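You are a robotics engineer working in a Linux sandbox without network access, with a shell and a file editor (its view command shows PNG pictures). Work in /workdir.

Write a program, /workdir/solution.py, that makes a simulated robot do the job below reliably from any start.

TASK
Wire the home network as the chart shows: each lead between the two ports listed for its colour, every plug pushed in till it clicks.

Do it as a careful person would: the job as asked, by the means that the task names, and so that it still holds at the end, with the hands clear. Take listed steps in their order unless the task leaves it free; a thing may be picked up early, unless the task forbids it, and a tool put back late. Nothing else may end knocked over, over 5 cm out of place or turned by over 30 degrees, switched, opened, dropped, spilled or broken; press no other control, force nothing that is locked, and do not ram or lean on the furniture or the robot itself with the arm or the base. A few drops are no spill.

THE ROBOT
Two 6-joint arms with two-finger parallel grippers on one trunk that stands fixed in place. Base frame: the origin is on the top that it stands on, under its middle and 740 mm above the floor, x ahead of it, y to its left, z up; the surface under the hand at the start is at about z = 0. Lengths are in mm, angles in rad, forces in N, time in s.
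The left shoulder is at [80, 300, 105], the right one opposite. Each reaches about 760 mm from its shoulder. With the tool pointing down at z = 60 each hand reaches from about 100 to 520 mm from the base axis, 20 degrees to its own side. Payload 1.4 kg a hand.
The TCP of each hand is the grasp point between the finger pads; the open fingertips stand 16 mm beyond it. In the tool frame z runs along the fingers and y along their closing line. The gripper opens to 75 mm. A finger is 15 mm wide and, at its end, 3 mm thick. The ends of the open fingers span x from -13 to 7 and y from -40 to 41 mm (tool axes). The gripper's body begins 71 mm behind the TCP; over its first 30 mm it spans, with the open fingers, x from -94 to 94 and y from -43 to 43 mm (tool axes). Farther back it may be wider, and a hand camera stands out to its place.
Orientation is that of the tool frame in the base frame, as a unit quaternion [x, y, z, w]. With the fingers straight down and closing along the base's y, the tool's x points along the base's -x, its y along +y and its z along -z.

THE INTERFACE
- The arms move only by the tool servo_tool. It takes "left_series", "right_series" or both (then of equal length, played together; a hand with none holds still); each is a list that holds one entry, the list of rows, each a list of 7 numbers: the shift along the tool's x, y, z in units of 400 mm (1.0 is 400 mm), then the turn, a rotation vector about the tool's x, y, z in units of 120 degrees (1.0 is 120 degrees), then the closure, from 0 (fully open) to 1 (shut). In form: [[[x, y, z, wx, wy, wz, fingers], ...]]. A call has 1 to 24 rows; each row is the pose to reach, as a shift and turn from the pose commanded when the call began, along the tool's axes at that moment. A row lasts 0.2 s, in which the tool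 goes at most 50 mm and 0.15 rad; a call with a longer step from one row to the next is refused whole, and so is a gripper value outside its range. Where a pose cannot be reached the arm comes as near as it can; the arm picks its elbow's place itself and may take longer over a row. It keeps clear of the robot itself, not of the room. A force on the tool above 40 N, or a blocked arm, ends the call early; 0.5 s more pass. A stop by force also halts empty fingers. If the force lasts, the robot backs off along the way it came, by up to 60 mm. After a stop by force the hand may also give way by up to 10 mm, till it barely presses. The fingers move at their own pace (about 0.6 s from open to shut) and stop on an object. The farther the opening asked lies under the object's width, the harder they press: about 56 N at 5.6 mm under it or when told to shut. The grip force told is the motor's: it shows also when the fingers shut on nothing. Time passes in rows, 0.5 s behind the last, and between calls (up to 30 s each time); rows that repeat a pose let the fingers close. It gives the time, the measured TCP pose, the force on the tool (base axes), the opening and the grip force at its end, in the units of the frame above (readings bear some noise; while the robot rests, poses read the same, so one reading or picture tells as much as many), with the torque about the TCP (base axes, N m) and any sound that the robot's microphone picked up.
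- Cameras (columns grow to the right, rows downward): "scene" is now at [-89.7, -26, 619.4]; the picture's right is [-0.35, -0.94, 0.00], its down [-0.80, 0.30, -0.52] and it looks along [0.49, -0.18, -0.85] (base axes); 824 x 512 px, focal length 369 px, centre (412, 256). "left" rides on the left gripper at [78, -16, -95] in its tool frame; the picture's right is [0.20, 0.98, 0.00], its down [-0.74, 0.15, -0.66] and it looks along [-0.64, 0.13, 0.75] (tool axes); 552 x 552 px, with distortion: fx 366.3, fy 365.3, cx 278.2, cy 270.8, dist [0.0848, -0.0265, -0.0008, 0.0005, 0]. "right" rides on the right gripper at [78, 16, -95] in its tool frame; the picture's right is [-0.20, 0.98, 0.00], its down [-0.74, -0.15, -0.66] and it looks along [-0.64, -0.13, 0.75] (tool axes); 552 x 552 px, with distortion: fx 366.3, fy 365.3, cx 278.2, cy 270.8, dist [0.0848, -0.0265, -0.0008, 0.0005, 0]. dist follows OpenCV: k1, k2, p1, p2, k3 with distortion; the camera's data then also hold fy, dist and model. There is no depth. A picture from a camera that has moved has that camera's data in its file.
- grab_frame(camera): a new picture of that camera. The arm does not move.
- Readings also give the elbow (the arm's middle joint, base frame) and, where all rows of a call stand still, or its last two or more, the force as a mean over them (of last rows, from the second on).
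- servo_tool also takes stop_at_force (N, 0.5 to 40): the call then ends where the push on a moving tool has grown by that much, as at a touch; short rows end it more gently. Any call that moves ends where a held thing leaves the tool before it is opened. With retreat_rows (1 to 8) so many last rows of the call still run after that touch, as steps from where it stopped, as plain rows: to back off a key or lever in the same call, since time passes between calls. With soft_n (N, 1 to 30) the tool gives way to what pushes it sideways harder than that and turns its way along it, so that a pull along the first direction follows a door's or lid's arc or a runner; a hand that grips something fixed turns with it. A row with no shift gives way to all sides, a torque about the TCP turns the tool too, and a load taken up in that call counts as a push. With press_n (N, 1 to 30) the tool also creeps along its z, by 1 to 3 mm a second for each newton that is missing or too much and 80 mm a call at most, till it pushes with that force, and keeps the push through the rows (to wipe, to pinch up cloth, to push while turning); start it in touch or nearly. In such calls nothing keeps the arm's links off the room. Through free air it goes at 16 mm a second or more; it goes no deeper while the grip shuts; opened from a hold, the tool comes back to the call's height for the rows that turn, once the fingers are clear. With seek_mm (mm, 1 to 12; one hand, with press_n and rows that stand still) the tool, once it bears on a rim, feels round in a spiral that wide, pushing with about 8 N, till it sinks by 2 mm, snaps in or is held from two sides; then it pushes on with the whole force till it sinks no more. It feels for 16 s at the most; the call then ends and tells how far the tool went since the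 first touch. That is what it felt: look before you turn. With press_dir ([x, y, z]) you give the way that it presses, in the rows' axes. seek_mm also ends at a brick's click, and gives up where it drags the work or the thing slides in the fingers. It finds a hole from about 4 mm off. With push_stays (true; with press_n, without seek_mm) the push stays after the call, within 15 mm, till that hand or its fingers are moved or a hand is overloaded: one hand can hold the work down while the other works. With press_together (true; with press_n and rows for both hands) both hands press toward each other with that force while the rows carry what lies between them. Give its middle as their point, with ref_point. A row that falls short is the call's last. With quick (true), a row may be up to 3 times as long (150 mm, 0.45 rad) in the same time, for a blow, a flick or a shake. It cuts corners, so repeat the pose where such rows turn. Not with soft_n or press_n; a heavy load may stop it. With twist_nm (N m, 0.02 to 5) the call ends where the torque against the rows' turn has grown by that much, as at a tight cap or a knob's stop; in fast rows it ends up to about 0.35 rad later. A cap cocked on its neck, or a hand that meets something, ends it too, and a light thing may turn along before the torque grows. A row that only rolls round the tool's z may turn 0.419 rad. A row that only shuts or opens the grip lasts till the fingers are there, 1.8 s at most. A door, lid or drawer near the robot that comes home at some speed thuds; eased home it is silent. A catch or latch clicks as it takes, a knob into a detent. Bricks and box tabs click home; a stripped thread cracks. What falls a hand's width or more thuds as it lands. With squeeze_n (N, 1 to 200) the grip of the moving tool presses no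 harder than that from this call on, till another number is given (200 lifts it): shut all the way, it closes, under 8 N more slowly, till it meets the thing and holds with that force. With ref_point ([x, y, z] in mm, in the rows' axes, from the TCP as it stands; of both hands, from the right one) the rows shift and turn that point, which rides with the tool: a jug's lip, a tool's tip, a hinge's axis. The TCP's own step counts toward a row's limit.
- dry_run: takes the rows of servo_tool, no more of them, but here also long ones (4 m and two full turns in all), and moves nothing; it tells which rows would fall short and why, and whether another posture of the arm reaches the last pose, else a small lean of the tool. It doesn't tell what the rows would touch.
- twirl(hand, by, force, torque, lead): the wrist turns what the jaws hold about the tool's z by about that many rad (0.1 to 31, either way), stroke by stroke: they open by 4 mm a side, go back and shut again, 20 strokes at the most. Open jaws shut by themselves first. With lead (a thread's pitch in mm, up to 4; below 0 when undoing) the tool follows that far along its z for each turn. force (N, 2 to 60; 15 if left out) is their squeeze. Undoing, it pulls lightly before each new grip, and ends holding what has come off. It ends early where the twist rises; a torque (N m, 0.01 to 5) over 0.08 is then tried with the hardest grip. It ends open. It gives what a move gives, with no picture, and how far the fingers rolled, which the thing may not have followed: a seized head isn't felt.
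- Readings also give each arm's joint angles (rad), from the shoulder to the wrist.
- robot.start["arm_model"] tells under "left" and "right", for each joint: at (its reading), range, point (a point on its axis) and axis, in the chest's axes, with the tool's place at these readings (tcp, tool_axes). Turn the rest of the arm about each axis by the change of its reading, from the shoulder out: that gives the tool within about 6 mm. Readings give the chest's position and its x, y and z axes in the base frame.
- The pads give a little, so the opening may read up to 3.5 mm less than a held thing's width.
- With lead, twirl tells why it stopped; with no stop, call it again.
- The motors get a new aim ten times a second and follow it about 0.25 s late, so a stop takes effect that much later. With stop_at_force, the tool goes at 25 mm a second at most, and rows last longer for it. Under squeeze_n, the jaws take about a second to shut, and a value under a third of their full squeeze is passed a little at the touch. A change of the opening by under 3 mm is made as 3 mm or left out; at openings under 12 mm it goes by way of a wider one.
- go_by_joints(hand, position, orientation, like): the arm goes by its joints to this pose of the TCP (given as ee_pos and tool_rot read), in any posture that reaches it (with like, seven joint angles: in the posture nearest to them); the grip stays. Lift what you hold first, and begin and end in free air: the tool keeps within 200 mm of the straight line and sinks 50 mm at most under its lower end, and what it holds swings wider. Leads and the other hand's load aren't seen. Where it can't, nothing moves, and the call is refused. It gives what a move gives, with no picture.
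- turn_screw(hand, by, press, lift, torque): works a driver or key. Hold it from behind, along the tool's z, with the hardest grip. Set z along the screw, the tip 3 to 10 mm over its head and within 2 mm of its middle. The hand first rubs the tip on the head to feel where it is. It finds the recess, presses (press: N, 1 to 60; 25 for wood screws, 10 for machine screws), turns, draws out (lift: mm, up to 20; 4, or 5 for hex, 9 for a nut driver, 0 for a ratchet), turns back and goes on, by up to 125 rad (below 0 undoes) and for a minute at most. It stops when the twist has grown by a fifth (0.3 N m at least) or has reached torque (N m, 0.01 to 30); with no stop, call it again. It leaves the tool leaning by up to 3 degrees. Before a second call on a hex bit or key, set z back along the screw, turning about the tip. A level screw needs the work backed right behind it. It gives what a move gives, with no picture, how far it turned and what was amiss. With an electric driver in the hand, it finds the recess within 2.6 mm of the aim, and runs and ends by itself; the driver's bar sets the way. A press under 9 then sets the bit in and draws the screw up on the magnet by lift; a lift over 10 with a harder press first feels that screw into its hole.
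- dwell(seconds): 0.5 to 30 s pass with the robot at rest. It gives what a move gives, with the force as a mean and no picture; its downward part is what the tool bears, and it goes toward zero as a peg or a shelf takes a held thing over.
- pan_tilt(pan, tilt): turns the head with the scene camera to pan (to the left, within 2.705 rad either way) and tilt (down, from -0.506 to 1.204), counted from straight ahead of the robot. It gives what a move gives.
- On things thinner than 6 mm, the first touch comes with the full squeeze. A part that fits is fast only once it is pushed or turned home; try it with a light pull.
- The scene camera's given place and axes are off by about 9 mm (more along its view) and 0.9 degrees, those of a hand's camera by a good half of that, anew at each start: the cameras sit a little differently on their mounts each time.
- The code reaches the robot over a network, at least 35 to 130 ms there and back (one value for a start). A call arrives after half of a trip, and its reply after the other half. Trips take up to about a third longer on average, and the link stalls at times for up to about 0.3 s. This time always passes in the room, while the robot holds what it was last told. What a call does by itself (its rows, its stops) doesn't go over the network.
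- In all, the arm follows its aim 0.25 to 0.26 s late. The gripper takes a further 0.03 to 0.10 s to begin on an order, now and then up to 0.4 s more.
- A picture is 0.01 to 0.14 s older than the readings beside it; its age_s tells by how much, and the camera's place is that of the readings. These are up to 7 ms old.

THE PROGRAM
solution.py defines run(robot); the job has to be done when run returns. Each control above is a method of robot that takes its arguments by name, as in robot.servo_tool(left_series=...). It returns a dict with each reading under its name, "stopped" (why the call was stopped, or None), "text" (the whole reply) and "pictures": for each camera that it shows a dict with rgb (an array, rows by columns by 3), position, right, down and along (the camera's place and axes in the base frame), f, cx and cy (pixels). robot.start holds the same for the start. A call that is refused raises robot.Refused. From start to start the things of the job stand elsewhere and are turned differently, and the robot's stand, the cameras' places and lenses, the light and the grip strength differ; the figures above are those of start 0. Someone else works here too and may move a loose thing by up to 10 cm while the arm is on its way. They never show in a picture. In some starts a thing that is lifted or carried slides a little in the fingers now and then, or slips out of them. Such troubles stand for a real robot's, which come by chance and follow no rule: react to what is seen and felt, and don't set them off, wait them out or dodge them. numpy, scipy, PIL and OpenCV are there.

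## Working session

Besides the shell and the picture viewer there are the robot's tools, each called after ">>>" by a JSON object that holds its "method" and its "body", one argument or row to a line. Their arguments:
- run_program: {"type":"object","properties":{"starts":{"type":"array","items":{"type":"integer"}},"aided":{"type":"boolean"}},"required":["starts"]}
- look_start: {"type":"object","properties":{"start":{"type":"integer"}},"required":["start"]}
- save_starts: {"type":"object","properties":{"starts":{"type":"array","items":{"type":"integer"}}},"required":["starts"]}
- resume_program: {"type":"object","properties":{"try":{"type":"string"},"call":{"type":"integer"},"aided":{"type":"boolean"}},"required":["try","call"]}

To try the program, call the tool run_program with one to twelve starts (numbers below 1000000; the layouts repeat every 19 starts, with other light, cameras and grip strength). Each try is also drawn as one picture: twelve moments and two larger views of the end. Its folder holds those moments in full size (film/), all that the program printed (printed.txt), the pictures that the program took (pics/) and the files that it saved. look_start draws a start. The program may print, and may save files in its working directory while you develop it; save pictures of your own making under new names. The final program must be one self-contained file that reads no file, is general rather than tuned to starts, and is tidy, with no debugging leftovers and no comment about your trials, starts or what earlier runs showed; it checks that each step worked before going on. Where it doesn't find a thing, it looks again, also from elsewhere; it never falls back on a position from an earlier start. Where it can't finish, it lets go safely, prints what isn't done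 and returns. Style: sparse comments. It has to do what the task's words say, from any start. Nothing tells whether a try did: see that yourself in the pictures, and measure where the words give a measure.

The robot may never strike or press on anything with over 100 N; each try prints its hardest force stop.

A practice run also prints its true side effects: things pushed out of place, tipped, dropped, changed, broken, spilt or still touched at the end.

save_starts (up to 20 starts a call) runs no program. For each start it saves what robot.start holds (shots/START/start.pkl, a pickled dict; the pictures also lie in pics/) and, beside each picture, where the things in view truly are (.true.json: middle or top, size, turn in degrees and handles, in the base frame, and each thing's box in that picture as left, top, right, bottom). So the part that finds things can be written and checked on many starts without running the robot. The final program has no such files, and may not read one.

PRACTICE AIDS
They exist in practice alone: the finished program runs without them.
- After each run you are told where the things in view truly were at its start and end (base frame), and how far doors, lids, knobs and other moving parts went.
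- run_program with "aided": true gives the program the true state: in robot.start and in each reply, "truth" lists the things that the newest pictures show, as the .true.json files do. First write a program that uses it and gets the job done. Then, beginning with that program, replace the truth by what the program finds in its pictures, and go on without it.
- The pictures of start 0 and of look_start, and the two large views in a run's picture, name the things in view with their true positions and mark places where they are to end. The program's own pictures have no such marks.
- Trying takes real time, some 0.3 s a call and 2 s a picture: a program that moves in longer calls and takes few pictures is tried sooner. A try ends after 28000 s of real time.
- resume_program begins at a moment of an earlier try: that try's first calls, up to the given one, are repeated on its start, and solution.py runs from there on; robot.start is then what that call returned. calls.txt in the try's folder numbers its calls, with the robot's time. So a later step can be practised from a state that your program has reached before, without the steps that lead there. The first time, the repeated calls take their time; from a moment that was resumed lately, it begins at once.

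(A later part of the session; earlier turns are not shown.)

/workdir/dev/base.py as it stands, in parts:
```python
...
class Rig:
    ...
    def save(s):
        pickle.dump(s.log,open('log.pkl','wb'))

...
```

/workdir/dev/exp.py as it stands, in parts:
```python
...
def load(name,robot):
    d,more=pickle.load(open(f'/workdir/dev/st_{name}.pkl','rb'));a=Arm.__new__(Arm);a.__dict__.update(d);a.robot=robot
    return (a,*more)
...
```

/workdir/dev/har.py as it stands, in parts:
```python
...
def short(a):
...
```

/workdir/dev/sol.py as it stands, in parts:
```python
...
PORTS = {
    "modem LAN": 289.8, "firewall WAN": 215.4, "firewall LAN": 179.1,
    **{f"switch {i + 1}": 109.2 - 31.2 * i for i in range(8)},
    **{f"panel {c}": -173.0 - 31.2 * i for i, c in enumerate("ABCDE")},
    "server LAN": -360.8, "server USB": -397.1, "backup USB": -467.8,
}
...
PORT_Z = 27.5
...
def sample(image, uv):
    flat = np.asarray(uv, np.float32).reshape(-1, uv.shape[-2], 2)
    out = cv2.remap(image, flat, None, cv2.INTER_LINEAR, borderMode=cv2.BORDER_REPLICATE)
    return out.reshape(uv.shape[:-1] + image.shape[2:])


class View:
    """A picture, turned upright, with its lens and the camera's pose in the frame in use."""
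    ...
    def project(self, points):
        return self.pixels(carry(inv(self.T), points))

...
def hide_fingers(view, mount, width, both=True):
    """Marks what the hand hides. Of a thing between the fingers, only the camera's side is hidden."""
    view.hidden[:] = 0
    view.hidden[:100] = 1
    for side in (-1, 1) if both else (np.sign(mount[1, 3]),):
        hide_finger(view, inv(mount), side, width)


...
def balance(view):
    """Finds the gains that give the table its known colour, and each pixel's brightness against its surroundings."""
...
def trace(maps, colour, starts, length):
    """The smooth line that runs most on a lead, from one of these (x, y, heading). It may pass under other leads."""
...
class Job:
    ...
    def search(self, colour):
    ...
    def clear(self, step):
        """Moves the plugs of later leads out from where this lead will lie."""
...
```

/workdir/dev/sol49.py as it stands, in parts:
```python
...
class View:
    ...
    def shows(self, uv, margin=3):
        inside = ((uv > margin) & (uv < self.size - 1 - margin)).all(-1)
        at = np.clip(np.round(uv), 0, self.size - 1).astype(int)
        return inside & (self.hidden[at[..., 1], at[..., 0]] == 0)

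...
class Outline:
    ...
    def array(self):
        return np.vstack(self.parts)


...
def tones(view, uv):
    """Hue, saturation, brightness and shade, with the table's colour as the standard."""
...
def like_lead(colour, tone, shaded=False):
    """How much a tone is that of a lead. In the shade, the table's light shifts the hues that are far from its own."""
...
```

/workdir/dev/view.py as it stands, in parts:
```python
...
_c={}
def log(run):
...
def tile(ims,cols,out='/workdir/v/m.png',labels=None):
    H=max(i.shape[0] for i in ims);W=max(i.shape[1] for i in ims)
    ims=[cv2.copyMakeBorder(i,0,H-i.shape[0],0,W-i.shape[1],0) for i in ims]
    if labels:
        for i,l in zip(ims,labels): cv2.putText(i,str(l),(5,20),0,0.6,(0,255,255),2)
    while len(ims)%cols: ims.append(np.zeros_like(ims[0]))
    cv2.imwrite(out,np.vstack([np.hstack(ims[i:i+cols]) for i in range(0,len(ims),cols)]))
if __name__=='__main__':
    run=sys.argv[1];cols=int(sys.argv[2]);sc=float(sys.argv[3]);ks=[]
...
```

```bash
cd /workdir && cat src/a_geom.py | sed -n 1,151p; cat src/f_arm.py
```

```text
"""Wires the home network: nine leads, each between the two ports that the chart lists.

Lengths are in mm. Poses are 4x4 matrices. The row frame stands on the table under the middle
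of the switch's face: x into the devices, y to the left, z up. A plug's frame is at the tip of
its nose: x the way it points, z toward its latch.
"""
import time
from contextlib import contextmanager, suppress

import cv2
import numpy as np
from scipy.ndimage import gaussian_filter1d
from scipy.spatial.transform import Rotation

CHART = {
    "red": ("modem LAN", "firewall WAN"),
    "yellow": ("firewall LAN", "switch 1"),
    "green": ("switch 3", "panel B"),
    "orange": ("switch 4", "panel A"),
    "blue": ("switch 5", "panel D"),
    "pink": ("switch 6", "panel E"),
    "purple": ("switch 7", "panel C"),
    "teal": ("switch 8", "server LAN"),
    "black": ("server USB", "backup USB"),
}

# The equipment: each port's y, and each device's left and right y, height and colour.
PORTS = {
    "modem LAN": 289.8, "firewall WAN": 215.4, "firewall LAN": 179.1,
    **{f"switch {i + 1}": 109.2 - 31.2 * i for i in range(8)},
    **{f"panel {c}": -173.0 - 31.2 * i for i, c in enumerate("ABCDE")},
    "server LAN": -360.8, "server USB": -397.1, "backup USB": -467.8,
}
DEVICES = {
    "modem": (322.8, 256.0, 54.4, (215, 215, 215)),
    "firewall": (245.9, 147.9, 54.4, (190, 35, 35)),
    "switch": (137.7, -138.0, 54.3, (30, 70, 160)),
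    "panel": (-148.3, -322.6, 54.3, (30, 30, 32)),
    "server": (-332.9, -425.0, 83.2, (115, 120, 128)),
    "backup": (-435.6, -499.0, 54.1, (200, 200, 205)),
}
PORT_Z = 27.5
PORT_FRAME = (18.7, 16.8)
PORT_HOLE = {False: (13.0, 9.0), True: (13.1, 5.5)}

DEG = np.pi / 180


def unit(v):
    v = np.asarray(v, float)
    return v / np.maximum(np.linalg.norm(v, axis=-1, keepdims=True), 1e-12)


def pose(rot=None, pos=(0, 0, 0)):
    T = np.eye(4)
    if rot is not None:
        T[:3, :3] = rot
    T[:3, 3] = pos
    return T


def shift(x=0.0, y=0.0, z=0.0):
    return pose(None, (x, y, z))


def twist(v):
    """The pose of a six-vector: shift, then rotation vector."""
    return pose(cv2.Rodrigues(np.asarray(v[3:6], float))[0], v[:3])


def untwist(T):
    return np.r_[T[:3, 3], Rotation.from_matrix(T[:3, :3]).as_rotvec()]


def turn(yaw=0.0, pitch=0.0, roll=0.0):
    return pose(Rotation.from_euler("ZYX", [yaw, pitch, roll]).as_matrix())


def angles(T):
    return Rotation.from_matrix(T[:3, :3]).as_euler("ZYX")


def inv(T):
    return pose(T[:3, :3].T, -T[:3, :3].T @ T[:3, 3])


def carry(T, points):
    return np.asarray(points, float) @ T[:3, :3].T + T[:3, 3]


def wrap(a):
    return (a + np.pi) % (2 * np.pi) - np.pi


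def sample(image, uv):
    flat = np.asarray(uv, np.float32).reshape(-1, uv.shape[-2], 2)
    out = cv2.remap(image, flat, None, cv2.INTER_LINEAR, borderMode=cv2.BORDER_REPLICATE)
    return out.reshape(uv.shape[:-1] + image.shape[2:])


class View:
    """A picture, turned upright, with its lens and the camera's pose in the frame in use."""

    def __init__(self, picture):
        self.rgb = np.asarray(picture["rgb"])
        self.size = np.array(self.rgb.shape[1::-1])
        self.focal = np.array([picture["f"], picture.get("fy", picture["f"])], float)
        self.centre = np.array([picture["cx"], picture["cy"]], float)
        self.dist = np.array(picture.get("dist", np.zeros(5)), float)
        axes = np.array([picture["right"], picture["down"], picture["along"]], float).T
        self.on_hand = "dist" in picture
        if self.on_hand:
            self.rgb = self.rgb[::-1, ::-1]
            self.centre = self.size - 1 - self.centre
            self.dist = self.dist * [1, 1, -1, -1, 1]
            axes = axes * [-1, -1, 1]
        self.rgb = np.ascontiguousarray(self.rgb, np.float32)
        self.told = pose(Rotation.from_matrix(axes).as_matrix(), picture["position"])
        self.T = self.told
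        self.hidden = np.zeros(self.rgb.shape[:2], np.uint8)

    def pixels(self, X):
        depth = np.maximum(X[..., 2], 1.0)
        x, y = X[..., 0] / depth, X[..., 1] / depth
        k1, k2, p1, p2, k3 = self.dist
        r2 = np.minimum(x * x + y * y, 1.6)
        gain = 1 + r2 * (k1 + r2 * (k2 + r2 * k3))
        u = x * gain + 2 * p1 * x * y + p2 * (r2 + 2 * x * x)
        v = y * gain + 2 * p2 * x * y + p1 * (r2 + 2 * y * y)
        return np.stack([u, v], -1) * self.focal + self.centre

    def project(self, points):
        return self.pixels(carry(inv(self.T), points))

    def on_plane(self, uv, z):
        K = np.array([[self.focal[0], 0, self.centre[0]], [0, self.focal[1], self.centre[1]], [0, 0, 1]])
        xy = cv2.undistortPoints(np.asarray(uv, float).reshape(-1, 1, 2), K, self.dist)[:, 0]
        rays = np.c_[xy, np.ones(len(xy))] @ self.T[:3, :3].T
        return self.T[:3, 3] + rays * ((z - self.T[2, 3]) / np.minimum(rays[:, 2], -1e-3))[:, None]

    def shows(self, uv, margin=3):
        inside = ((uv > margin) & (uv < self.size - 1 - margin)).all(-1)
        at = np.clip(np.round(uv), 0, self.size - 1).astype(int)
        return inside & (self.hidden[at[..., 1], at[..., 0]] == 0)

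    def hide(self, X):
        """Marks what lies behind the hull of these points, given in the camera's frame."""
        if X[:, 2].min() > 10:
            hull = cv2.convexHull(np.round(np.clip(self.pixels(X), -4000, 4000)).astype(np.int32))
            cv2.fillConvexPoly(self.hidden, hull, 1)
            cv2.polylines(self.hidden, [hull], True, 1, 2)


# ---------------------------------------------------------------- an arm

# How far friction and weight hold each joint off its aim, and the joints' springs (N mm a rad).
LAG = np.array([6.5, 17, 16, 15, 15, 14]) * 1e-3
SAG = np.array([0, 2.5, 2.5, 0, 0, 0]) * 1e-3
SHAKE = LAG * [1, 1, -1, -1, 1, 1]
STIFFNESS = np.array([80, 80, 80, 11, 11, 11]) * 1e3
OPEN = 75.0
GENTLE, SNUG, FULL = 4, 20, 200
DOWN = pose(np.diag([-1.0, 1.0, -1.0]))
# Spreads of the base's place, the joints' zeros, the tool's place and a part that changes from pose to pose.
DOUBT = np.r_[14, 8, 3, 0.005, 0.005, 0.025, [0.035] * 6, [1.0] * 3, [0.008] * 3, [1.3] * 3, [0.005] * 3]
PLAY = np.r_[[0.7] * 3, [0.003] * 3]
STRAIN = np.r_[[2.0] * 3, [0.008] * 3]
# Points of the hand, each with the distance that it must keep from the post under the shoulder.
HULL = np.array([(-25, 0, -52, 181), (96, 22, -108, 115), (-74, 0, -83, 123), (50, 0, -130, 127)])


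class Mishap(Exception):
    """A step that did not work."""


def hand_pose(position, yaw=0.0, tilt=0.0):
    """The tool with its fingers leaning forward by tilt."""
    return shift(*position) @ turn(yaw, -tilt) @ DOWN


class Arm:
    """Moves the fingers to poses in the row frame, and learns from the ports where they truly are."""

    def __init__(self, robot, side, base, plugged):
        self.robot, self.side, self.base, self.plugged = robot, side, base, plugged
        self.chain = Chain(robot.start["arm_model"][side], np.array(robot.start["chest position"]))
        self.note(robot.start)
        self.aim, self.adrift = self.q.copy(), True
        self.opening, self.squeeze, self.clicked, self.stopped = OPEN, FULL, False, False
        self.held, self.colour = None, None
        self.told_mount = inv(self.chain.forward(self.q)[0]) @ View(robot.start["pictures"][side]).told
        self.mount = self.told_mount
        self.forget()

    def forget(self):
        self.error, self.doubt = np.zeros(24), np.diag(DOUBT ** 2)
        self.sighted_at = self.tool()

    def note(self, reply):
        self.width = reply[self.side + "_width"]
        q = np.array(reply[self.side + "_joint angles"])[JOINTS]
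        T, J = self.chain.forward(q)
        miss = np.array(reply[self.side + "_ee_pos"]) - T[:3, 3]
        self.q = q + J[:3].T @ np.linalg.solve(J[:3] @ J[:3].T + 1e4 * np.eye(3), miss)

    def listen(self, reply):
        self.clicked |= any(sound in str(reply.get("heard")) for sound in ("snap", "click"))

    def tool(self, q=None, error=None):
        q, e = self.q if q is None else q, self.error if error is None else error
        return twist(e[:6]) @ self.base @ self.chain.forward(q + e[6:12])[0] @ twist(e[12:18] + e[18:])

    def joints(self, tool, near=None):
        """The readings at which the fingers are at this pose, and how far they fall short."""
        e = self.error
        T = inv(twist(e[:6]) @ self.base) @ tool @ inv(twist(e[12:18] + e[18:]))
        return self.chain.inverse(T, self.q if near is None else near, e[6:12])

    def reaches(self, tool, spare=0.04):
        """Whether the arm can take this pose, with so much to spare in its joints and clear of the robot's posts."""
        q, short = self.joints(tool, self.chain.at)
        room = np.minimum(q - self.chain.limits[:, 0], self.chain.limits[:, 1] - q).min()
        x, y, z = carry(self.chain.forward(q)[0], HULL[:, :3] * (1, np.sign(self.told_mount[1, 3]), 1)).T
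        shoulder = np.linalg.norm([x - 27, y - self.chain.points[0, 1], np.maximum(z - 73, 0)], axis=0)
        return short < 0.5 and room > spare and (np.minimum(shoulder, np.hypot(x + 12, y) + 56) > HULL[:, 3]).all()

    def rows(self, aims):
        origin, closure = inv(self.chain.forward(self.aim)[0]), float(np.clip(1 - self.opening / OPEN, 0, 1))
        units = [400] * 3 + [120 * DEG] * 3
        return [[*map(float, untwist(origin @ self.chain.forward(q)[0]) / units), closure] for q in aims]

    def align(self):
        """Tells the arm its aim outright. Rows count from that aim, which is not known after a call that fell short."""
        T = self.chain.forward(self.aim)[0]
        with suppress(self.robot.Refused):
            reply = self.robot.go_by_joints(hand=self.side, position=T[:3, 3].tolist(), like=np.insert(self.aim, 2, 0).tolist(),
                                            orientation=Rotation.from_matrix(T[:3, :3]).as_quat().tolist())
            self.note(reply)
            self.listen(reply)
            self.adrift = bool(reply["stopped"])

    def play(self, aims):
        """Sends joint aims as rows, in as many calls as they need. False if a call was stopped."""
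        while aims:
            if self.adrift:
                self.align()
            aims = self.spaced(aims)
            part, aims = aims[:24], aims[24:]
            try:
                reply = self.robot.servo_tool(squeeze_n=FULL if self.opening else self.squeeze,
                                              **{self.side + "_series": [self.rows(part)]})
            except self.robot.Refused as refusal:
                raise Mishap("a move was refused") from refusal
            self.note(reply)
            self.listen(reply)
            self.aim = part[-1]
            if reply["stopped"] or "out of reach" in reply["text"]:
                self.aim, self.adrift = self.q.copy(), True
            if reply["stopped"]:
                self.stopped = True
                return False
        return True

    def path(self, *legs):
        """Joint aims for straight legs, each a pose and its mm a row, leading each joint by what its friction takes.

        Gives the aims, and the angles that the joints should then have.
        """
        here, q = self.tool(), self.q
        lead = np.clip(self.aim - q + SAG, -LAG, LAG)
        aims, run = [], np.zeros(6)
        for target, pace in legs:
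            way, spin = target[:3, 3] - here[:3, 3], untwist(inv(here) @ target)[3:]
            count = int(max(np.linalg.norm(way) / pace, np.linalg.norm(spin) / min(0.09, pace / 200))) + 1
            for k in np.arange(1, count + 1) / count:
                tool = shift(*k * way) @ here @ twist(np.r_[0, 0, 0, k * spin])
                step, short = self.joints(tool, q)
                if short > 0.5:
                    step, short = min((step, short), self.joints(tool, self.chain.at), key=lambda pair: pair[1])
                if short > (15 if k == 1 and target is legs[-1][0] else 40):
                    raise Mishap("out of reach")
                run = np.where(run * (step - q) < 0, 0, run) + step - q
                lead = np.where(np.abs(run) > 0.002, np.sign(run) * LAG, lead)
                aims.append(np.clip(step + lead - SAG, *self.chain.limits.T))
                q = step
            here = target
        return aims, q

    def move(self, *targets, pace=30.0, rest=2, settle=False):
        """Goes through these poses. To settle, a fading shake lets the joints slip to the middle of their friction's band."""
        aims, q = self.path(*[(target, pace) for target in targets])
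        if not settle:
            self.play(aims + aims[-1:] * rest)
            return
        shake = [q - SAG + SHAKE * a * (-1) ** k for k, a in enumerate(np.linspace(1.9, 0.7, 8))] + [q - SAG]
        if self.play(aims + shake) and np.linalg.norm((self.tool() - self.tool(q))[:3, 3]) > 3.5:
            self.adrift = True
            self.play(shake)

    def bearing(self, q, wrench):
        """How far the aims lie off the angles q for the held plug to press with this force and torque at its nose."""
        T, J = self.chain.forward(q + self.error[6:12])
        nose = T[:3, :3] @ self.held[:3]
        force, torque = nose[:, :3] @ wrench[:3], nose[:, :3] @ wrench[3:]
        return J.T @ np.r_[force, np.cross(nose[:, 3], force) + torque] / STIFFNESS

    def bear_down(self, force):
        """Presses the fingertips down for a moment."""
        aims, q = self.path((shift(0, 0, -6) @ self.tool(), 4))
        T, J = self.chain.forward(q + self.error[6:12])
        push = J.T @ np.r_[0, 0, -force, np.cross(16 * T[:3, 2], (0, 0, -force))] / STIFFNESS
        self.play(aims + [aims[-1] + share * push for share in (0.4, 0.7, 1, 1, 1, 0.4)] + [q - SAG])

    def spaced(self, aims):
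        """The aims with more between them where a row would be too long."""
        out, last = [], self.aim
        for q in aims:
            count, excess = 0, 1
            while excess >= 1:
                count = int(count * excess) + 1
                steps = np.linspace(last, q, count + 1)
                poses = [self.chain.forward(step)[0] for step in steps]
                rows = np.array([untwist(inv(a) @ b) for a, b in zip(poses, poses[1:])])
                excess = (np.linalg.norm(rows.reshape(-1, 2, 3), axis=-1) / (46, 0.138)).max()
            out += list(steps[1:])
            last = q
        return out

    def allowed(self, *tools):
        """Whether the robot itself finds these poses in reach."""
        rows = self.rows([self.joints(tool, self.chain.at)[0] for tool in tools])
        with suppress(self.robot.Refused):
            return "robot's body" not in self.robot.dry_run(**{self.side + "_series": [rows]})["text"]
        return True

    def spread(self, opening):
        self.opening = opening
        self.play([self.aim] * 3)

    def shut(self, squeeze):
        self.opening, self.squeeze = 0, squeeze
        self.play([self.aim] * 5)
        for _ in range(6):
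            before = self.width
            if not self.play([self.aim]) or self.width > before - 0.3:
                break

    def picture(self):
        reply = self.robot.grab_frame(camera=self.side)
        self.listen(reply)
        view = View(reply["pictures"][self.side])
        view.T = self.tool() @ self.mount
        hide_fingers(view, self.mount, self.width)
        balance(view)
        return view

    def look(self, learn=True):
        """A picture from the hand, placed by the ports where they show."""
        view = self.picture()
        view.behind_hand = view.hidden.copy()
        for port, colour in self.plugged.items():
            hide_plug(view, colour, seat(port, shape_of(colour).nose[0]))
        clear = view.hidden.copy()
        if self.held is not None:
            hide_plug(view, self.colour, self.tool() @ self.held)
        view.placed = self.sight(view, learn)
        view.hidden = clear
        return view

    def expect(self):
        """How the errors show in the tool's pose, and the spread of that pose."""
        here = self.tool()
        keep = np.r_[np.ones(18), [np.exp(-np.linalg.norm(here[:3, 3] - self.sighted_at[:3, 3]) / 120)] * 6]
        self.error = self.error * keep
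        self.doubt = self.doubt * np.outer(keep, keep) + np.diag((1 - keep ** 2) * DOUBT ** 2)
        self.sighted_at = here = self.tool()
        H = np.array([untwist(inv(here) @ self.tool(error=self.error + 1e-5 * e)) / 1e-5 for e in np.eye(24)]).T
        return H, H @ self.doubt @ H.T + np.diag(PLAY ** 2)

    def tips(self):
        """How high the fingertips are."""
        return carry(self.tool(), (5, 0, 16))[2]

    def feel_table(self):
        """Learns from the fingertips resting on the table."""
        H, spread = self.expect()
        up = self.tool()[2, :3]
        h = np.r_[up, np.cross((5, 0, 16), up)]
        gain = self.doubt @ H.T @ h / (h @ spread @ h + 0.5)
        self.error = self.error - gain * self.tips()
        self.doubt = self.doubt - np.outer(gain, h @ H @ self.doubt)

    def sight(self, view, learn=True, start=None):
        """Sets the view's pose by the ports that it shows, and learns from that unless the arm is strained."""
        H, spread = self.expect()
        view.T = self.tool() @ self.mount
        loose = spread if learn else spread + np.diag(STRAIN ** 2)
        T, info, ports, cases = fit_row(view, view.T if start is None else start, view.T, loose, inv(self.mount),
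                                        [4, 3, 2, 1.5], 13 if start is None else 4)
        if ports.sum() < max(8, 0.45 * len(ports)) or ports.sum() + cases.sum() < 24:
            return False
        if learn:
            gain = self.doubt @ H.T @ np.linalg.inv(spread)
            self.error = self.error + gain @ untwist(inv(self.tool()) @ T @ inv(self.mount))
            self.doubt = self.doubt - gain @ (spread - np.linalg.inv(info)) @ gain.T
        view.T = T
        return True
```

```bash
cd /workdir/dev && cat > an70.py <<'E'
# all logged shortfall views -> /tmp/short.pkl (index only), and rectified port patches
from view import *
import view as V
from sol import *
import re
items=[]
for d in sorted(glob.glob('/workdir/runs/04[4-9]_*')):
    run=d.split('/')[-1]
    for l in open(d+'/trace.txt'):
        m=re.search(r'shortfall (\w+) (.+) -> (\S+) k=(\d+)',l)
        if m: items.append((run,int(m[4]),m[1],m[2],float(m[3])))
out=[]
last=None
for run,k,col,port,s in items:
    if run!=last: V._c.clear();last=run
    L=log(run)
    if k+1>=len(L) or L[k][0]!='grab_frame': continue
    n=L[k+1][2]
    if 'T' not in n: continue
    out.append(dict(run=run,k=k,col=col,port=port,s=s,p=list(L[k][2]['pictures'].values())[0],n=n))
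pickle.dump(out,open('/tmp/short.pkl','wb'))
print(len(items),len(out),sum(o['s']==np.inf for o in out),sum(o['s']==0 for o in out))
E
python an70.py
cat > an71.py <<'E'
from view import *
from sol import *
D=pickle.load(open('/tmp/short.pkl','rb'))
def mk(o):
    p=o['p']
    v=View({**p,'rgb':cv2.imdecode(p['rgb'],1)} if p['rgb'].ndim<3 else p);n=o['n'];v.T=n['T'];v.placed=n['placed'];hide_fingers(v,n['mount'],n['width']);balance(v);return v
def patch(v,port):
    z,y=np.mgrid[14:-22:-0.33,14:-14:-0.33]
    return np.ascontiguousarray(sample(v.rgb,v.project(np.dstack([0*y,y+PORTS[port],z+PORT_Z])))[...,::-1].clip(0,255).astype(np.uint8))
if __name__=='__main__':
    S=[o for o in D if o['s']==np.inf]+[o for o in D if o['s']==0 and o['col'] in('blue',)]+[o for o in D if o['s']==0 and o['col']=='black'][::6]+[o for o in D if o['s']==0 and o['col']=='red'][::6]
    ims=[]
    for o in S[:96]:
        im=patch(mk(o),o['port']);cv2.putText(im,'%s %.0f'%(o['run'][1:3]+':'+o['run'][9:],min(o['s'],99)),(1,104),0,0.38,(0,255,255),1);ims.append(im)
    print(len(S));tile(ims,14)
E
python an71.py
```

```text
Traceback (most recent call last):
  File "/workdir/dev/an70.py", line 11, in <module>
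    if m: items.append((run,int(m[4]),m[1],m[2],float(m[3])))
                                                ~~~~~^^^^^^
ValueError: could not convert string to float: 'None'
Traceback (most recent call last):
  File "/workdir/dev/an71.py", line 3, in <module>
    D=pickle.load(open('/tmp/short.pkl','rb'))
                  ~~~~^^^^^^^^^^^^^^^^^^^^^^^
FileNotFoundError: [Errno 2] No such file or directory: '/tmp/short.pkl'
```

View /workdir/v/m.png

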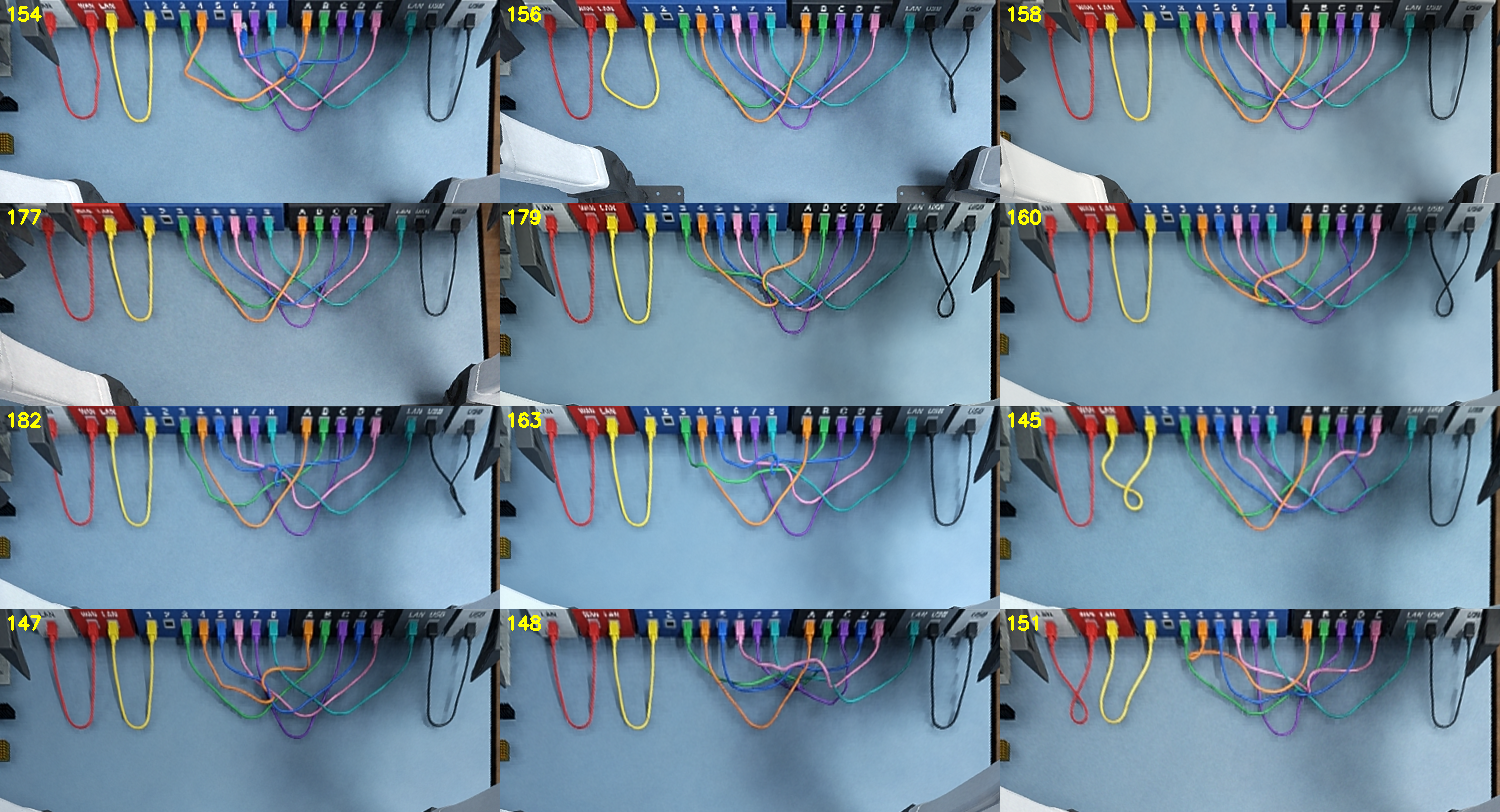

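```bash
cd /workdir/dev && sed -i 's/float(m\[3\])/float(m[3].replace("None","inf"))/' an70.py && python an70.py && python an71.py
```

```text
903 884 59 99
87
```

View /workdir/v/m.png

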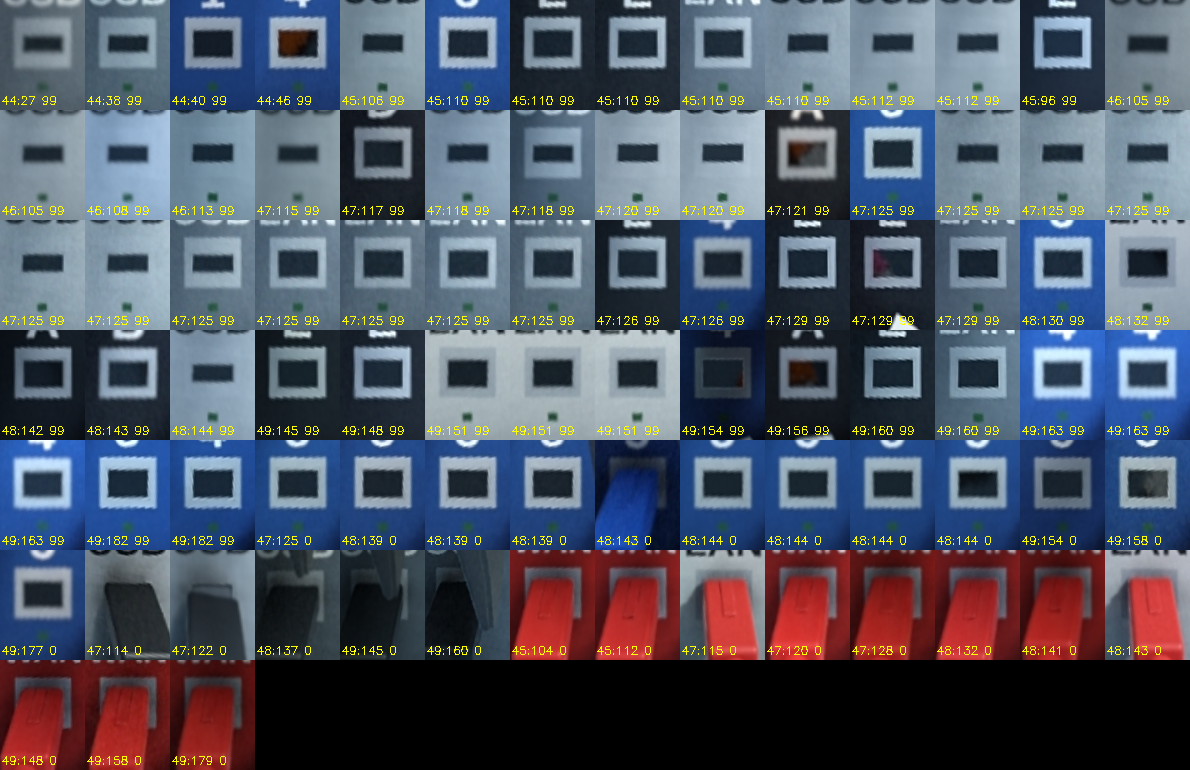

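```bash
cd /workdir/dev && cat > an72.py <<'E'
from an71 import *
R=[]
for o in D:
    v=mk(o);port=o['port']
    hole,rim=(v.project([(0,PORTS[port]+y,PORT_Z+z) for y in (-4,-2,0,2,4)]) for z in (0,-6.4))
    dark,pale=(np.median((sample(v.rgb,uv)*v.gain).min(-1)) for uv in (hole,rim))
    R.append((dark,pale,like_lead(o['col'],tones(v,rim)).mean(),like_lead(o['col'],tones(v,hole)).mean(),v.shows(np.r_[hole,rim]).mean(),v.placed,o['s']))
R=np.array(R);np.save('/tmp/r72.npy',R)
r=(R[:,1]+10)/(R[:,0]+10)
e=R[:,6]==np.inf
print('empty',np.sort(r[e]).round(2));print(R[e,2].max(),R[e,3].max(),R[e,4].min())
print('others',np.sort(r[~e])[::-1][:40].round(2))
print('not placed',(R[:,5]==0).sum(),'hidden',(R[:,4]<1).sum())
idx=[i for i in np.argsort(-r) if not e[i]][:28]
ims=[]
for i in idx+[i for i in np.argsort(-R[:,6]) if not e[i]][:14]+[i for i in range(len(R)) if not R[i,5]][:28]:
    o=D[i];im=patch(mk(o),o['port']);cv2.putText(im,'%s %.0f'%(o['run'][1:3]+':'+o['run'][9:],min(o['s'],99)),(1,104),0,0.38,(0,255,255),1);cv2.putText(im,'%.2f %.1f %.1f'%(r[i],R[i,2],R[i,3]),(1,90),0,0.35,(0,255,255),1);ims.append(im)
tile(ims,14)
E
python an72.py
```

```text
empty [1.84 2.9  3.49 3.54 3.61 3.62 3.67 3.67 3.68 3.69 3.74 3.78 3.81 3.82
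 3.82 3.83 3.83 3.85 3.86 3.87 3.89 3.91 3.93 3.95 3.96 3.97 3.97 3.98
 3.99 4.01 4.06 4.07 4.09 4.13 4.15 4.18 4.19 4.22 4.24 4.26 4.29 4.32
 4.37 4.4  4.47 4.47 4.49 4.54 4.54 4.55 4.64 4.66 4.67 4.68 4.91 5.06
 5.08 7.76 9.12]
0.0 1.0 1.0
others [6.07 4.73 4.56 4.53 4.51 4.51 4.5  4.5  4.49 4.44 4.42 3.32 2.43 1.56
 1.54 1.48 1.41 1.39 1.37 1.36 1.36 1.35 1.35 1.34 1.32 1.31 1.31 1.31
 1.3  1.29 1.29 1.28 1.28 1.28 1.28 1.28 1.28 1.28 1.28 1.27]
not placed 42 hidden 27
```

View /workdir/v/m.png

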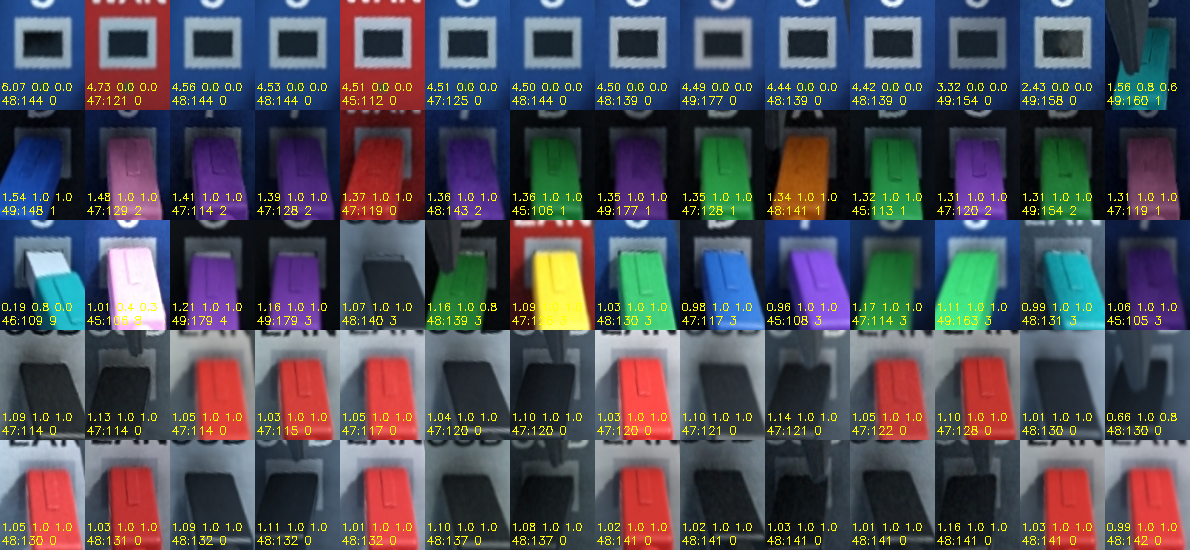

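```bash
cd /workdir && awk '$1>=1040 && $1<=1300' runs/049_start154/trace.txt | cut -c1-190; grep -h "heard" runs/04[4-9]_*/trace.txt | awk '{$1="";$2="";print}' | sort | uniq -c
```

```text
1040  882    shut L 4 -> None w 13.7 z 0.7
1042  884    shut L 20 -> None w 13.3 z 0.7
1045  884    refit L -> (<-61.8 66.9 6.6 | -2 -1 0>,0.90) held <33.0 -0.5 6.6 | -0 -2 -0>
1045  884    latch_up -> 2.87 
1049  892   plug_in L panel A
1053  892    refit L -> (<-16.3 -176.5 40.2 | 0 1 0>,0.86) held <33.4 -0.3 6.5 | 1 -1 -0>
1056  892     offset L panel A -> [-3.64 -0.72 16.56] 
1057  899    gauge L panel A -> None held <37.6 0.1 5.1 | 1 -1 -0>
1060  899    offset L panel A -> [0.58 -0.97 3.36] 
1063  899    offset L panel A -> [2.69 0.28 -0.51] 
1064  908    rock L panel A 12 4 2 0 -> True -135.0
1066  908    offset L panel A -> [10.59 0.75 -1.10] 
1067  913    rock L panel A 18 11.00 3 4 -> True -245.0 snap
1070  917  plug_end orange 0
1070  917   locate orange
1073  917    overview  -> None k=1072
1073  917    cord orange -> . 414 [-28.00 -175.00] [-62.80 87.74]
1087  917   locate -> (<-58.5 98.4 6.1 | 58 -2 0>) 
1087  917   pick L orange <-58.5 98.4 6.1 | 58 -2 0> (0.52,0.00) False
1089  931      align L -> None 
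1103  931    fingers -> (3,True,5.75,35.30,4.98) 
1108  931    latch_up -> 2.94 
1110  945    shut L 4 -> None w 16.9 z 3.6
1112  948    bear_down L 10 -> None w 17.2 z 1.3
1116  958    shut L 4 -> None w 15.8 z 7.5
1118  962    bear_down L 10 -> None w 15.8 z 3.0
1122  971    shut L 4 -> None w 17.1 z 9.0
1124  975    bear_down L 10 -> None w 15.0 z 4.2
1126  978    shut L 20 -> None w 13.5 z 5.3
1130  978    refit L -> (<-60.6 97.5 9.2 | 59 1 0>,0.79) held <32.1 0.5 4.1 | 0 0 0>
1130  978    latch_up -> 2.57 
1134  984   plug_in L switch 4
1138  984    refit L -> (<-17.5 14.7 40.9 | -0 -1 0>,0.94) held <32.3 0.4 4.1 | 0 -1 1>
1141  984     offset L switch 4 -> [-0.85 -0.71 12.94] 
1142  990    gauge L switch 4 -> None held <33.6 0.5 3.6 | 0 -1 1>
1145  990    offset L switch 4 -> [0.74 -1.76 -0.50] 
1146  996    rock L switch 4 12 4 2 0 -> True -231.0
1148  996    offset L switch 4 -> [4.01 -0.77 -1.32] 
1149 1000    rock L switch 4 18 11.00 3 4 -> True -358.0
1150 1005    rock L switch 4 24 11.00 3 7 -> True -471.0
1151 1009    rock L switch 4 24 11.00 3 11 -> True -487.0
1154 1009     offset L switch 4 -> [0.84 -2.12 -3.28] 
1157 1009     offset L switch 4 -> [0.81 -0.89 -3.77] 
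1158 1014    play_in L switch 4 -> 1.23 
1158 1014    push_home L switch 4 orange 0.77
1165 1024     shut L 20 -> None w 0.0 z 22.1
1167 1024    push_home MISHAP the plug slipped
1167 1024   plug_in MISHAP the plug slipped
1167 1024  plug_end MISHAP the plug slipped
1167 1024  inspect (switch 4)
1177 1024   shortfall orange switch 4 -> inf k=1169
1177 1024  plug_end orange 0
1177 1024   locate orange
1178 1028      align L -> None 
1179 1030     play -> False STOP stopped in row 5 (left hand): the force on the tool passed its limit at 40 N (the readings are from after the stop); the commanded pose is now the mea
1180 1030      align L -> None 
1183 1030    overview  -> None k=1182
1183 1030    cord orange -> . 414 [-28.00 -175.00] [-12.58 5.78]
1191 1030   locate -> (<-6.8 11.5 4.8 | 28 -1 1>) 
1191 1030   pick L orange <-6.8 11.5 4.8 | 28 -1 1> (0.52,0.00) False
1196 1030    fingers MISHAP no room for the fingers
1196 1030   pick MISHAP no room for the fingers
1196 1030   move_plug orange <-6.8 11.5 4.8 | 28 -1 1> None
1199 1030    overview  -> None k=1198
1199 1030    pick R orange <-6.8 11.5 4.8 | 28 -1 1> (0.52,0.00) False
1202 1052       align R -> None 
1207 1052     fingers MISHAP no room for the fingers
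1207 1052    pick MISHAP no room for the fingers
1207 1052    fetch orange <-6.8 11.5 4.8 | 28 -1 1> None ()
1210 1052     overview  -> None k=1209
1210 1052     cord orange <-6.8 11.5 4.8 | 28 -1 1> -> . 396 [-46.71 -9.34] [-9.24 -174.21]
1210 1052     pinch L orange 0.43 75.00
1213 1052      cord_shift orange -> [-0.42 0.91 0.00] 
1218 1073      shut L 8 -> None w 6.8 z 7.2
1220 1075      shut L 20 -> None w 6.5 z 7.2
1222 1079      align L -> None 
1223 1082     lay L <-156.0 44.0 6.0 | 70 0 0>
1224 1083       align L -> None 
1225 1086      play -> True heard pop
1227 1089  plug_end orange 1
1227 1089   locate orange
1230 1089    overview  -> None k=1229
1230 1089    cord orange -> . 414 [-28.00 -175.00] [-141.28 19.59]
1241 1089   locate -> (<-137.4 30.9 5.3 | 70 -2 -0>) 
1241 1089   pick L orange <-137.4 30.9 5.3 | 70 -2 -0> (0.52,-0.38) False
1246 1089    fingers -> (12,False,-1.50,33.80,5.36) 
1248 1107    table -0.3 -> -0.1
1251 1107    latch_up -> 2.02 
1254 1112    shut L 4 -> None w 13.7 z 0.6
1256 1114    shut L 20 -> None w 13.3 z 0.6
1259 1114    refit L -> (<-133.4 24.9 5.6 | 47 -1 0>,0.89) held <21.4 0.1 5.2 | -0 -1 0>
1259 1114    latch_up -> 2.83 
1261 1116   turn_over L False
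1262 1116    station L R -> <-185.0 -155.0 110.0 | -90 -30 0> 
1271 1116    spin R L <0.0 -1.0 -2.0 | 0 0 0> 0 0.00
1276 1148     shut R 20 -> None w 10.9 z 93.5
1278 1151     take_back L <-183.3 -153.2 108.8 | -90 -30 0>
1281 1157      shut L 20 -> None w 13.3 z 86.5
1281 1157     take_back -> None held <32.4 0.0 7.2 | 0 -0 0>
1283 1160    study
1287 1160     refit L -> (<-181.0 -154.7 108.7 | -90 -10 0>,0.72) held <32.7 -0.2 7.5 | 0 -1 -0>
1287 1160     latch_up -> 3.51 
1291 1160     refit L -> (<-185.0 -154.2 109.3 | -90 -30 0>,0.97) held <32.6 -0.3 7.5 | -0 -1 0>
1291 1160     latch_up -> 3.91 
1296 1175   plug_in L switch 4
1300 1175    refit L -> (<-16.6 13.2 40.1 | -0 1 -0>,0.97) held <32.8 -0.2 7.6 | 0 -1 0>
      1   play -> True heard pop
      5   play -> True heard thud
      1   play -> True heard thud, thud
```

```bash
cd /workdir && for f in runs/04[4-9]_*/trace.txt; do awk -v f=$f '$3=="pinch"&&($4=="L"||$4=="R"){p=1;s=f" "$1" "$5;next} p&&$3=="shut"{s=s" "$(NF-2)"/"$NF} p&&($3=="lay"||$4=="MISHAP"){print s,$4=="MISHAP"?$0:"";p=0}' $f; done | cut -c6-150; cat src/e_cords.py | sed -n 55,83p
```

```text
044_start0/trace.txt 498 black 3.1/0.2 3.1/0.2 
044_start13/trace.txt 339 yellow 4.0/1.6 3.8/1.6 
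044_start23/trace.txt 459 red 4.1/0.8 3.5/0.8 
044_start32/trace.txt 360 yellow 3.8/0.4 3.8/0.4 
044_start39/trace.txt 351 teal 3.9/3.0 3.4/3.0 
044_start40/trace.txt 847 yellow 5.0/8.4 4.0/8.7 
044_start46/trace.txt 709 black  719  462     descend MISHAP the fingers met something
045_start103/trace.txt 6048 black 4.0/5.6 3.8/5.6 
045_start103/trace.txt 7194 black 7198 1793    pinch MISHAP the cord is not there
045_start103/trace.txt 7566 black 0.0/10.7 7577 1910    pinch MISHAP the grip missed
045_start103/trace.txt 8086 black 0.0/20.8 8096 2020     pinch MISHAP the grip missed
045_start104/trace.txt 2062 orange 3.8/0.8 3.6/0.8 
045_start104/trace.txt 2533 orange 4.0/16.0 3.6/16.0 
045_start105/trace.txt 932 pink 4.0/3.1 4.0/3.1 
045_start105/trace.txt 991 pink 4.3/2.3 4.0/2.3 
045_start106/trace.txt 2620 orange 2623 1558    pinch MISHAP the cord is not there
045_start106/trace.txt 3137 pink 0.0/10.1 3149 2079    pinch MISHAP the grip missed
045_start106/trace.txt 3221 pink 3227 2134    pinch MISHAP the cord is not there
045_start108/trace.txt 926 pink 3.5/-0.6 3.5/-0.6 
045_start108/trace.txt 1184 pink 3.9/-1.6 3.5/-1.6 
045_start109/trace.txt 2108 black 2112  819     pinch MISHAP the cord is not there
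045_start109/trace.txt 3484 black 3.9/2.0 3.4/2.0 
045_start109/trace.txt 3860 black 4.0/0.2 3.4/0.2 
045_start109/trace.txt 4330 black 6.1/3.4 5.5/3.4 
045_start109/trace.txt 5161 orange 0.0/8.1 5171 1885     pinch MISHAP the grip missed
045_start110/trace.txt 2251 orange 3.1/1.5 2.8/1.6 
045_start110/trace.txt 2380 orange 0.0/1.5 2392 2148    pinch MISHAP the grip missed
045_start112/trace.txt 1296 black 0.0/5.9 1307 1033     pinch MISHAP the grip missed
045_start112/trace.txt 1537 black 3.6/1.2 3.2/1.2 
045_start112/trace.txt 1893 orange 0.0/5.5 1903 1586     pinch MISHAP the grip missed
045_start112/trace.txt 1938 orange 3.4/4.6 3.2/4.7 
045_start113/trace.txt 2191 yellow 3.9/0.9 3.2/0.9 
045_start96/trace.txt 753 green 4.0/1.2 4.0/1.2 
045_start96/trace.txt 926 green 0.0/5.4  936  540     pinch MISHAP the grip missed
045_start96/trace.txt 1041 green 4.0/2.1 3.5/2.1 
045_start96/trace.txt 1205 green 4.0/1.7 3.8/1.7 
045_start96/trace.txt 1263 green 3.8/5.1 3.8/5.1 
045_start96/trace.txt 1631 pink 1635 1097    pinch MISHAP the cord is not there
045_start96/trace.txt 1861 pink 4.0/5.4 3.8/5.4 
045_start96/trace.txt 2074 pink 4.0/1.8 3.5/1.8 
045_start97/trace.txt 1243 orange 4.4/4.3 4.4/4.3 
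046_start103/trace.txt 344 blue 4.0/-2.0 3.8/-2.0 
046_start104/trace.txt 355 blue 3.4/1.2 3.4/1.2 
046_start106/trace.txt 328 blue 0.0/6.3 3.5/1.4 3.5/1.4 
046_start97/trace.txt 317 blue 4.0/-0.1 3.5/-0.2 
047_start114/trace.txt 1588 yellow 3.9/-2.7 3.6/-2.7 
047_start115/trace.txt 609 green 3.4/-1.5 3.4/-1.5 
047_start118/trace.txt 917 black 3.7/1.4 3.0/1.4 
047_start118/trace.txt 1138 black 3.9/1.0 3.5/1.0 
047_start118/trace.txt 2084 orange 3.7/-1.2 3.5/-1.1 
047_start118/trace.txt 2790 black 3.9/1.0 3.5/1.0 
047_start120/trace.txt 1350 black 3.9/1.5 3.4/1.5 
047_start120/trace.txt 2114 black 3.9/2.0 3.4/2.0 
047_start120/trace.txt 2141 black 3.9/2.1 3.4/2.1 
047_start121/trace.txt 359 purple 4.0/-1.7 3.4/-1.7 
047_start121/trace.txt 1722 orange 4.0/3.2 3.7/3.2 
047_start122/trace.txt 920 black 3.8/-0.2 3.2/-0.2 
047_start122/trace.txt 1248 black 4.0/3.0 3.6/3.1 
047_start122/trace.txt 1374 black 4.0/-0.1 3.2/-0.1 
047_start126/trace.txt 1705 blue 3.0/1.3 2.7/1.3 
047_start126/trace.txt 1812 orange 3.8/-1.9 3.8/-1.9 
047_start128/trace.txt 702 pink 4.0/3.7 3.8/3.7 
048_start131/trace.txt 1292 red 3.8/1.7 3.5/1.8 
048_start132/trace.txt 2411 yellow 2414 1594    pinch MISHAP the cord is not there
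048_start132/trace.txt 2539 yellow 4.0/6.4 3.2/6.4 
048_start132/trace.txt 2564 yellow 4.0/0.6 3.6/0.5 
048_start135/trace.txt 1456 red 0.0/3.9 0.0/4.4 3.5/3.4 3.3/3.4 1478 1358   fetch MISHAP the plug slipped
048_start135/trace.txt 1524 red 4.0/-1.2 3.7/-1.3 
048_start137/trace.txt 1030 teal 3.7/0.4 3.3/0.3 
048_start137/trace.txt 1254 orange 3.7/-0.5 3.5/-0.4 
048_start139/trace.txt 701 green 4.1/1.7 3.6/1.8 
048_start139/trace.txt 1504 blue 3.7/1.5 3.4/1.5 
048_start139/trace.txt 1532 blue 3.9/1.3 3.4/1.3 
048_start139/trace.txt 1559 blue 3.9/1.3 3.7/1.2 
048_start139/trace.txt 1587 blue 3.7/1.7 3.4/1.6 
048_start139/trace.txt 2836 blue 0.0/8.3 0.0/6.5 3.7/5.3 3.5/5.4 
048_start139/trace.txt 2931 blue 4.8/8.7 3.6/8.9 
048_start139/trace.txt 3674 blue 3680 2535     pinch MISHAP the cord is not there
048_start139/trace.txt 4243 blue 3.9/4.9 3.6/4.9 4256 2652    fetch MISHAP the arm was stopped
048_start139/trace.txt 4338 blue 10.7/16.0 4351 2699     pinch MISHAP the grip missed
048_start139/trace.txt 4364 blue 4368 2711    pinch MISHAP the cord is not there
048_start139/trace.txt 4380 blue 0.0/15.3 0.0/15.1 11.6/15.0 4401 2768     pinch MISHAP the grip missed
048_start139/trace.txt 4463 blue 4467 2784     pinch MISHAP the cord is not there
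048_start139/trace.txt 4479 blue 0.0/15.7 0.0/15.6 0.0/15.5 4500 2840     pinch MISHAP the grip missed
048_start139/trace.txt 4512 blue 0.0/9.2 0.0/7.8 0.0/7.5 4533 2890     pinch MISHAP the grip missed
048_start139/trace.txt 4543 blue 0.0/15.5 0.0/15.3 3.9/15.4 3.6/15.6 
048_start139/trace.txt 4584 blue 4588 2960     pinch MISHAP the cord is not there
048_start139/trace.txt 4601 blue 4604 2960     pinch MISHAP the cord is not there
048_start140/trace.txt 1559 red 3.6/0.1 3.2/0.1 
048_start141/trace.txt 1941 blue 4.0/-1.5 3.6/-1.5 
048_start141/trace.txt 1965 blue 6.9/1.3 6.7/1.2 
048_start141/trace.txt 2039 blue 4.0/5.4 3.8/5.4 
048_start141/trace.txt 2291 blue 12.0/5.0 2301 1558     pinch MISHAP the grip missed
048_start142/trace.txt 1782 orange 4.0/3.3 3.6/3.3 
048_start143/trace.txt 1211 blue 3.8/-1.4 3.5/-1.4 
048_start144/trace.txt 1684 blue 3.2/2.9 3.2/2.9 
048_start144/trace.txt 1797 blue 3.2/-1.5 3.2/-1.5 
048_start144/trace.txt 1963 blue 4.0/-1.9 3.6/-1.9 
048_start144/trace.txt 3866 blue 0.0/3.0 0.7/3.2 0.0/2.8 3886 1878    pinch MISHAP the grip missed
048_start144/trace.txt 4009 blue 3.2/-0.4 2.9/-0.4 
049_start148/trace.txt 1329 blue 3.6/1.1 3.6/1.1 
049_start148/trace.txt 1834 blue 0.0/5.7 4.0/6.7 3.6/6.5 1854 1648   fetch MISHAP the plug slipped
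049_start148/trace.txt 2070 orange 9.2/6.0 2080 1885    pinch MISHAP the grip missed
049_start148/trace.txt 2102 orange 3.6/1.6 3.6/1.5 
049_start151/trace.txt 1402 blue 5.3/0.3 4.9/0.3 
049_start151/trace.txt 1716 orange 4.2/-0.4 3.4/-0.4 
049_start151/trace.txt 3340 yellow 3.8/1.0 3.4/1.0 
049_start154/trace.txt 1210 orange 6.8/7.2 6.5/7.2 
049_start154/trace.txt 1633 red 4.0/0.7 3.8/0.7 
049_start156/trace.txt 1567 orange 3.9/-1.1 3.5/-1.2 
049_start156/trace.txt 1699 orange 4.1/4.3 3.9/4.4 
049_start156/trace.txt 1726 orange 1.6/-0.1 0.7/-0.1 
049_start158/trace.txt 1759 blue 6.8/7.1 5.8/7.0 
049_start158/trace.txt 2162 yellow 4.0/2.3 3.6/2.3 
049_start163/trace.txt 1069 black 1072  843    pinch MISHAP the cord is not there
049_start163/trace.txt 1355 black 3.9/1.1 3.5/1.2 
049_start179/trace.txt 707 pink 5.9/0.8 5.0/0.7 
049_start182/trace.txt 1610 blue 3.6/0.8 3.4/0.8 
049_start182/trace.txt 2170 orange 3.9/3.1 3.9/3.1 
        lines, ways, scores = np.hstack([lines[i], ends[i, j, None]]), ways[i, j], scores[i, j]
        best = max(best, (scores[0], lines[0]), key=lambda pair: pair[0])
    return np.insert(best[1], 2, CORD / 2, axis=1)


def trace_loose(maps, colour, length):
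    """The line of a lead from one end to the other, wherever it lies."""
    dense, seeds = cv2.GaussianBlur(maps[colour], (0, 0), 0.8) * cv2.GaussianBlur(maps[colour], (0, 0), 8), []
    for _ in range(12):
        j, i = cv2.minMaxLoc(dense)[3]
        cv2.circle(dense, (j, i), 12, 0, -1)
        seeds += [(*GRID[i, j, :2], way * DEG) for way in range(0, 360, 30)]
    line = trace(maps, colour, np.array(seeds), length)
    for _ in range(2 * (len(line) > 16)):
        back = trace(maps, colour, np.array([(*line[-3, :2], np.arctan2(*(line[-6] - line[-3])[1::-1]))]), length)
        line = back if len(back) > 0.7 * len(line) else line
    # A line that has jumped from one plug to the other is opened there, where the lead is thickest.
    thick = gaussian_filter1d(on_grid(cv2.GaussianBlur(maps[colour], (0, 0), 2.5), line), 3, mode="wrap")
    jump = thick.argmax()
    return np.roll(line, -jump, 0) if np.linalg.norm(line[0] - line[-1]) < 70 and 8 < jump < len(line) - 9 else line


def cord_shift(view, colour, points):
    """How far to the side of these points a cord is seen to lie, or None."""
    aside = np.arange(-14, 14.1, 0.5)
    moves = aside[:, None] * unit(np.cross((0, 0, 1), points[-1] - points[0]))
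    like = gaussian_filter1d(like_lead(colour, tones(view, view.project(points + moves[:, None]))).mean(1), 3)
    k = np.argmax(like - 0.015 * np.abs(aside))
    return moves[k] if like[k] > 0.35 else None
```

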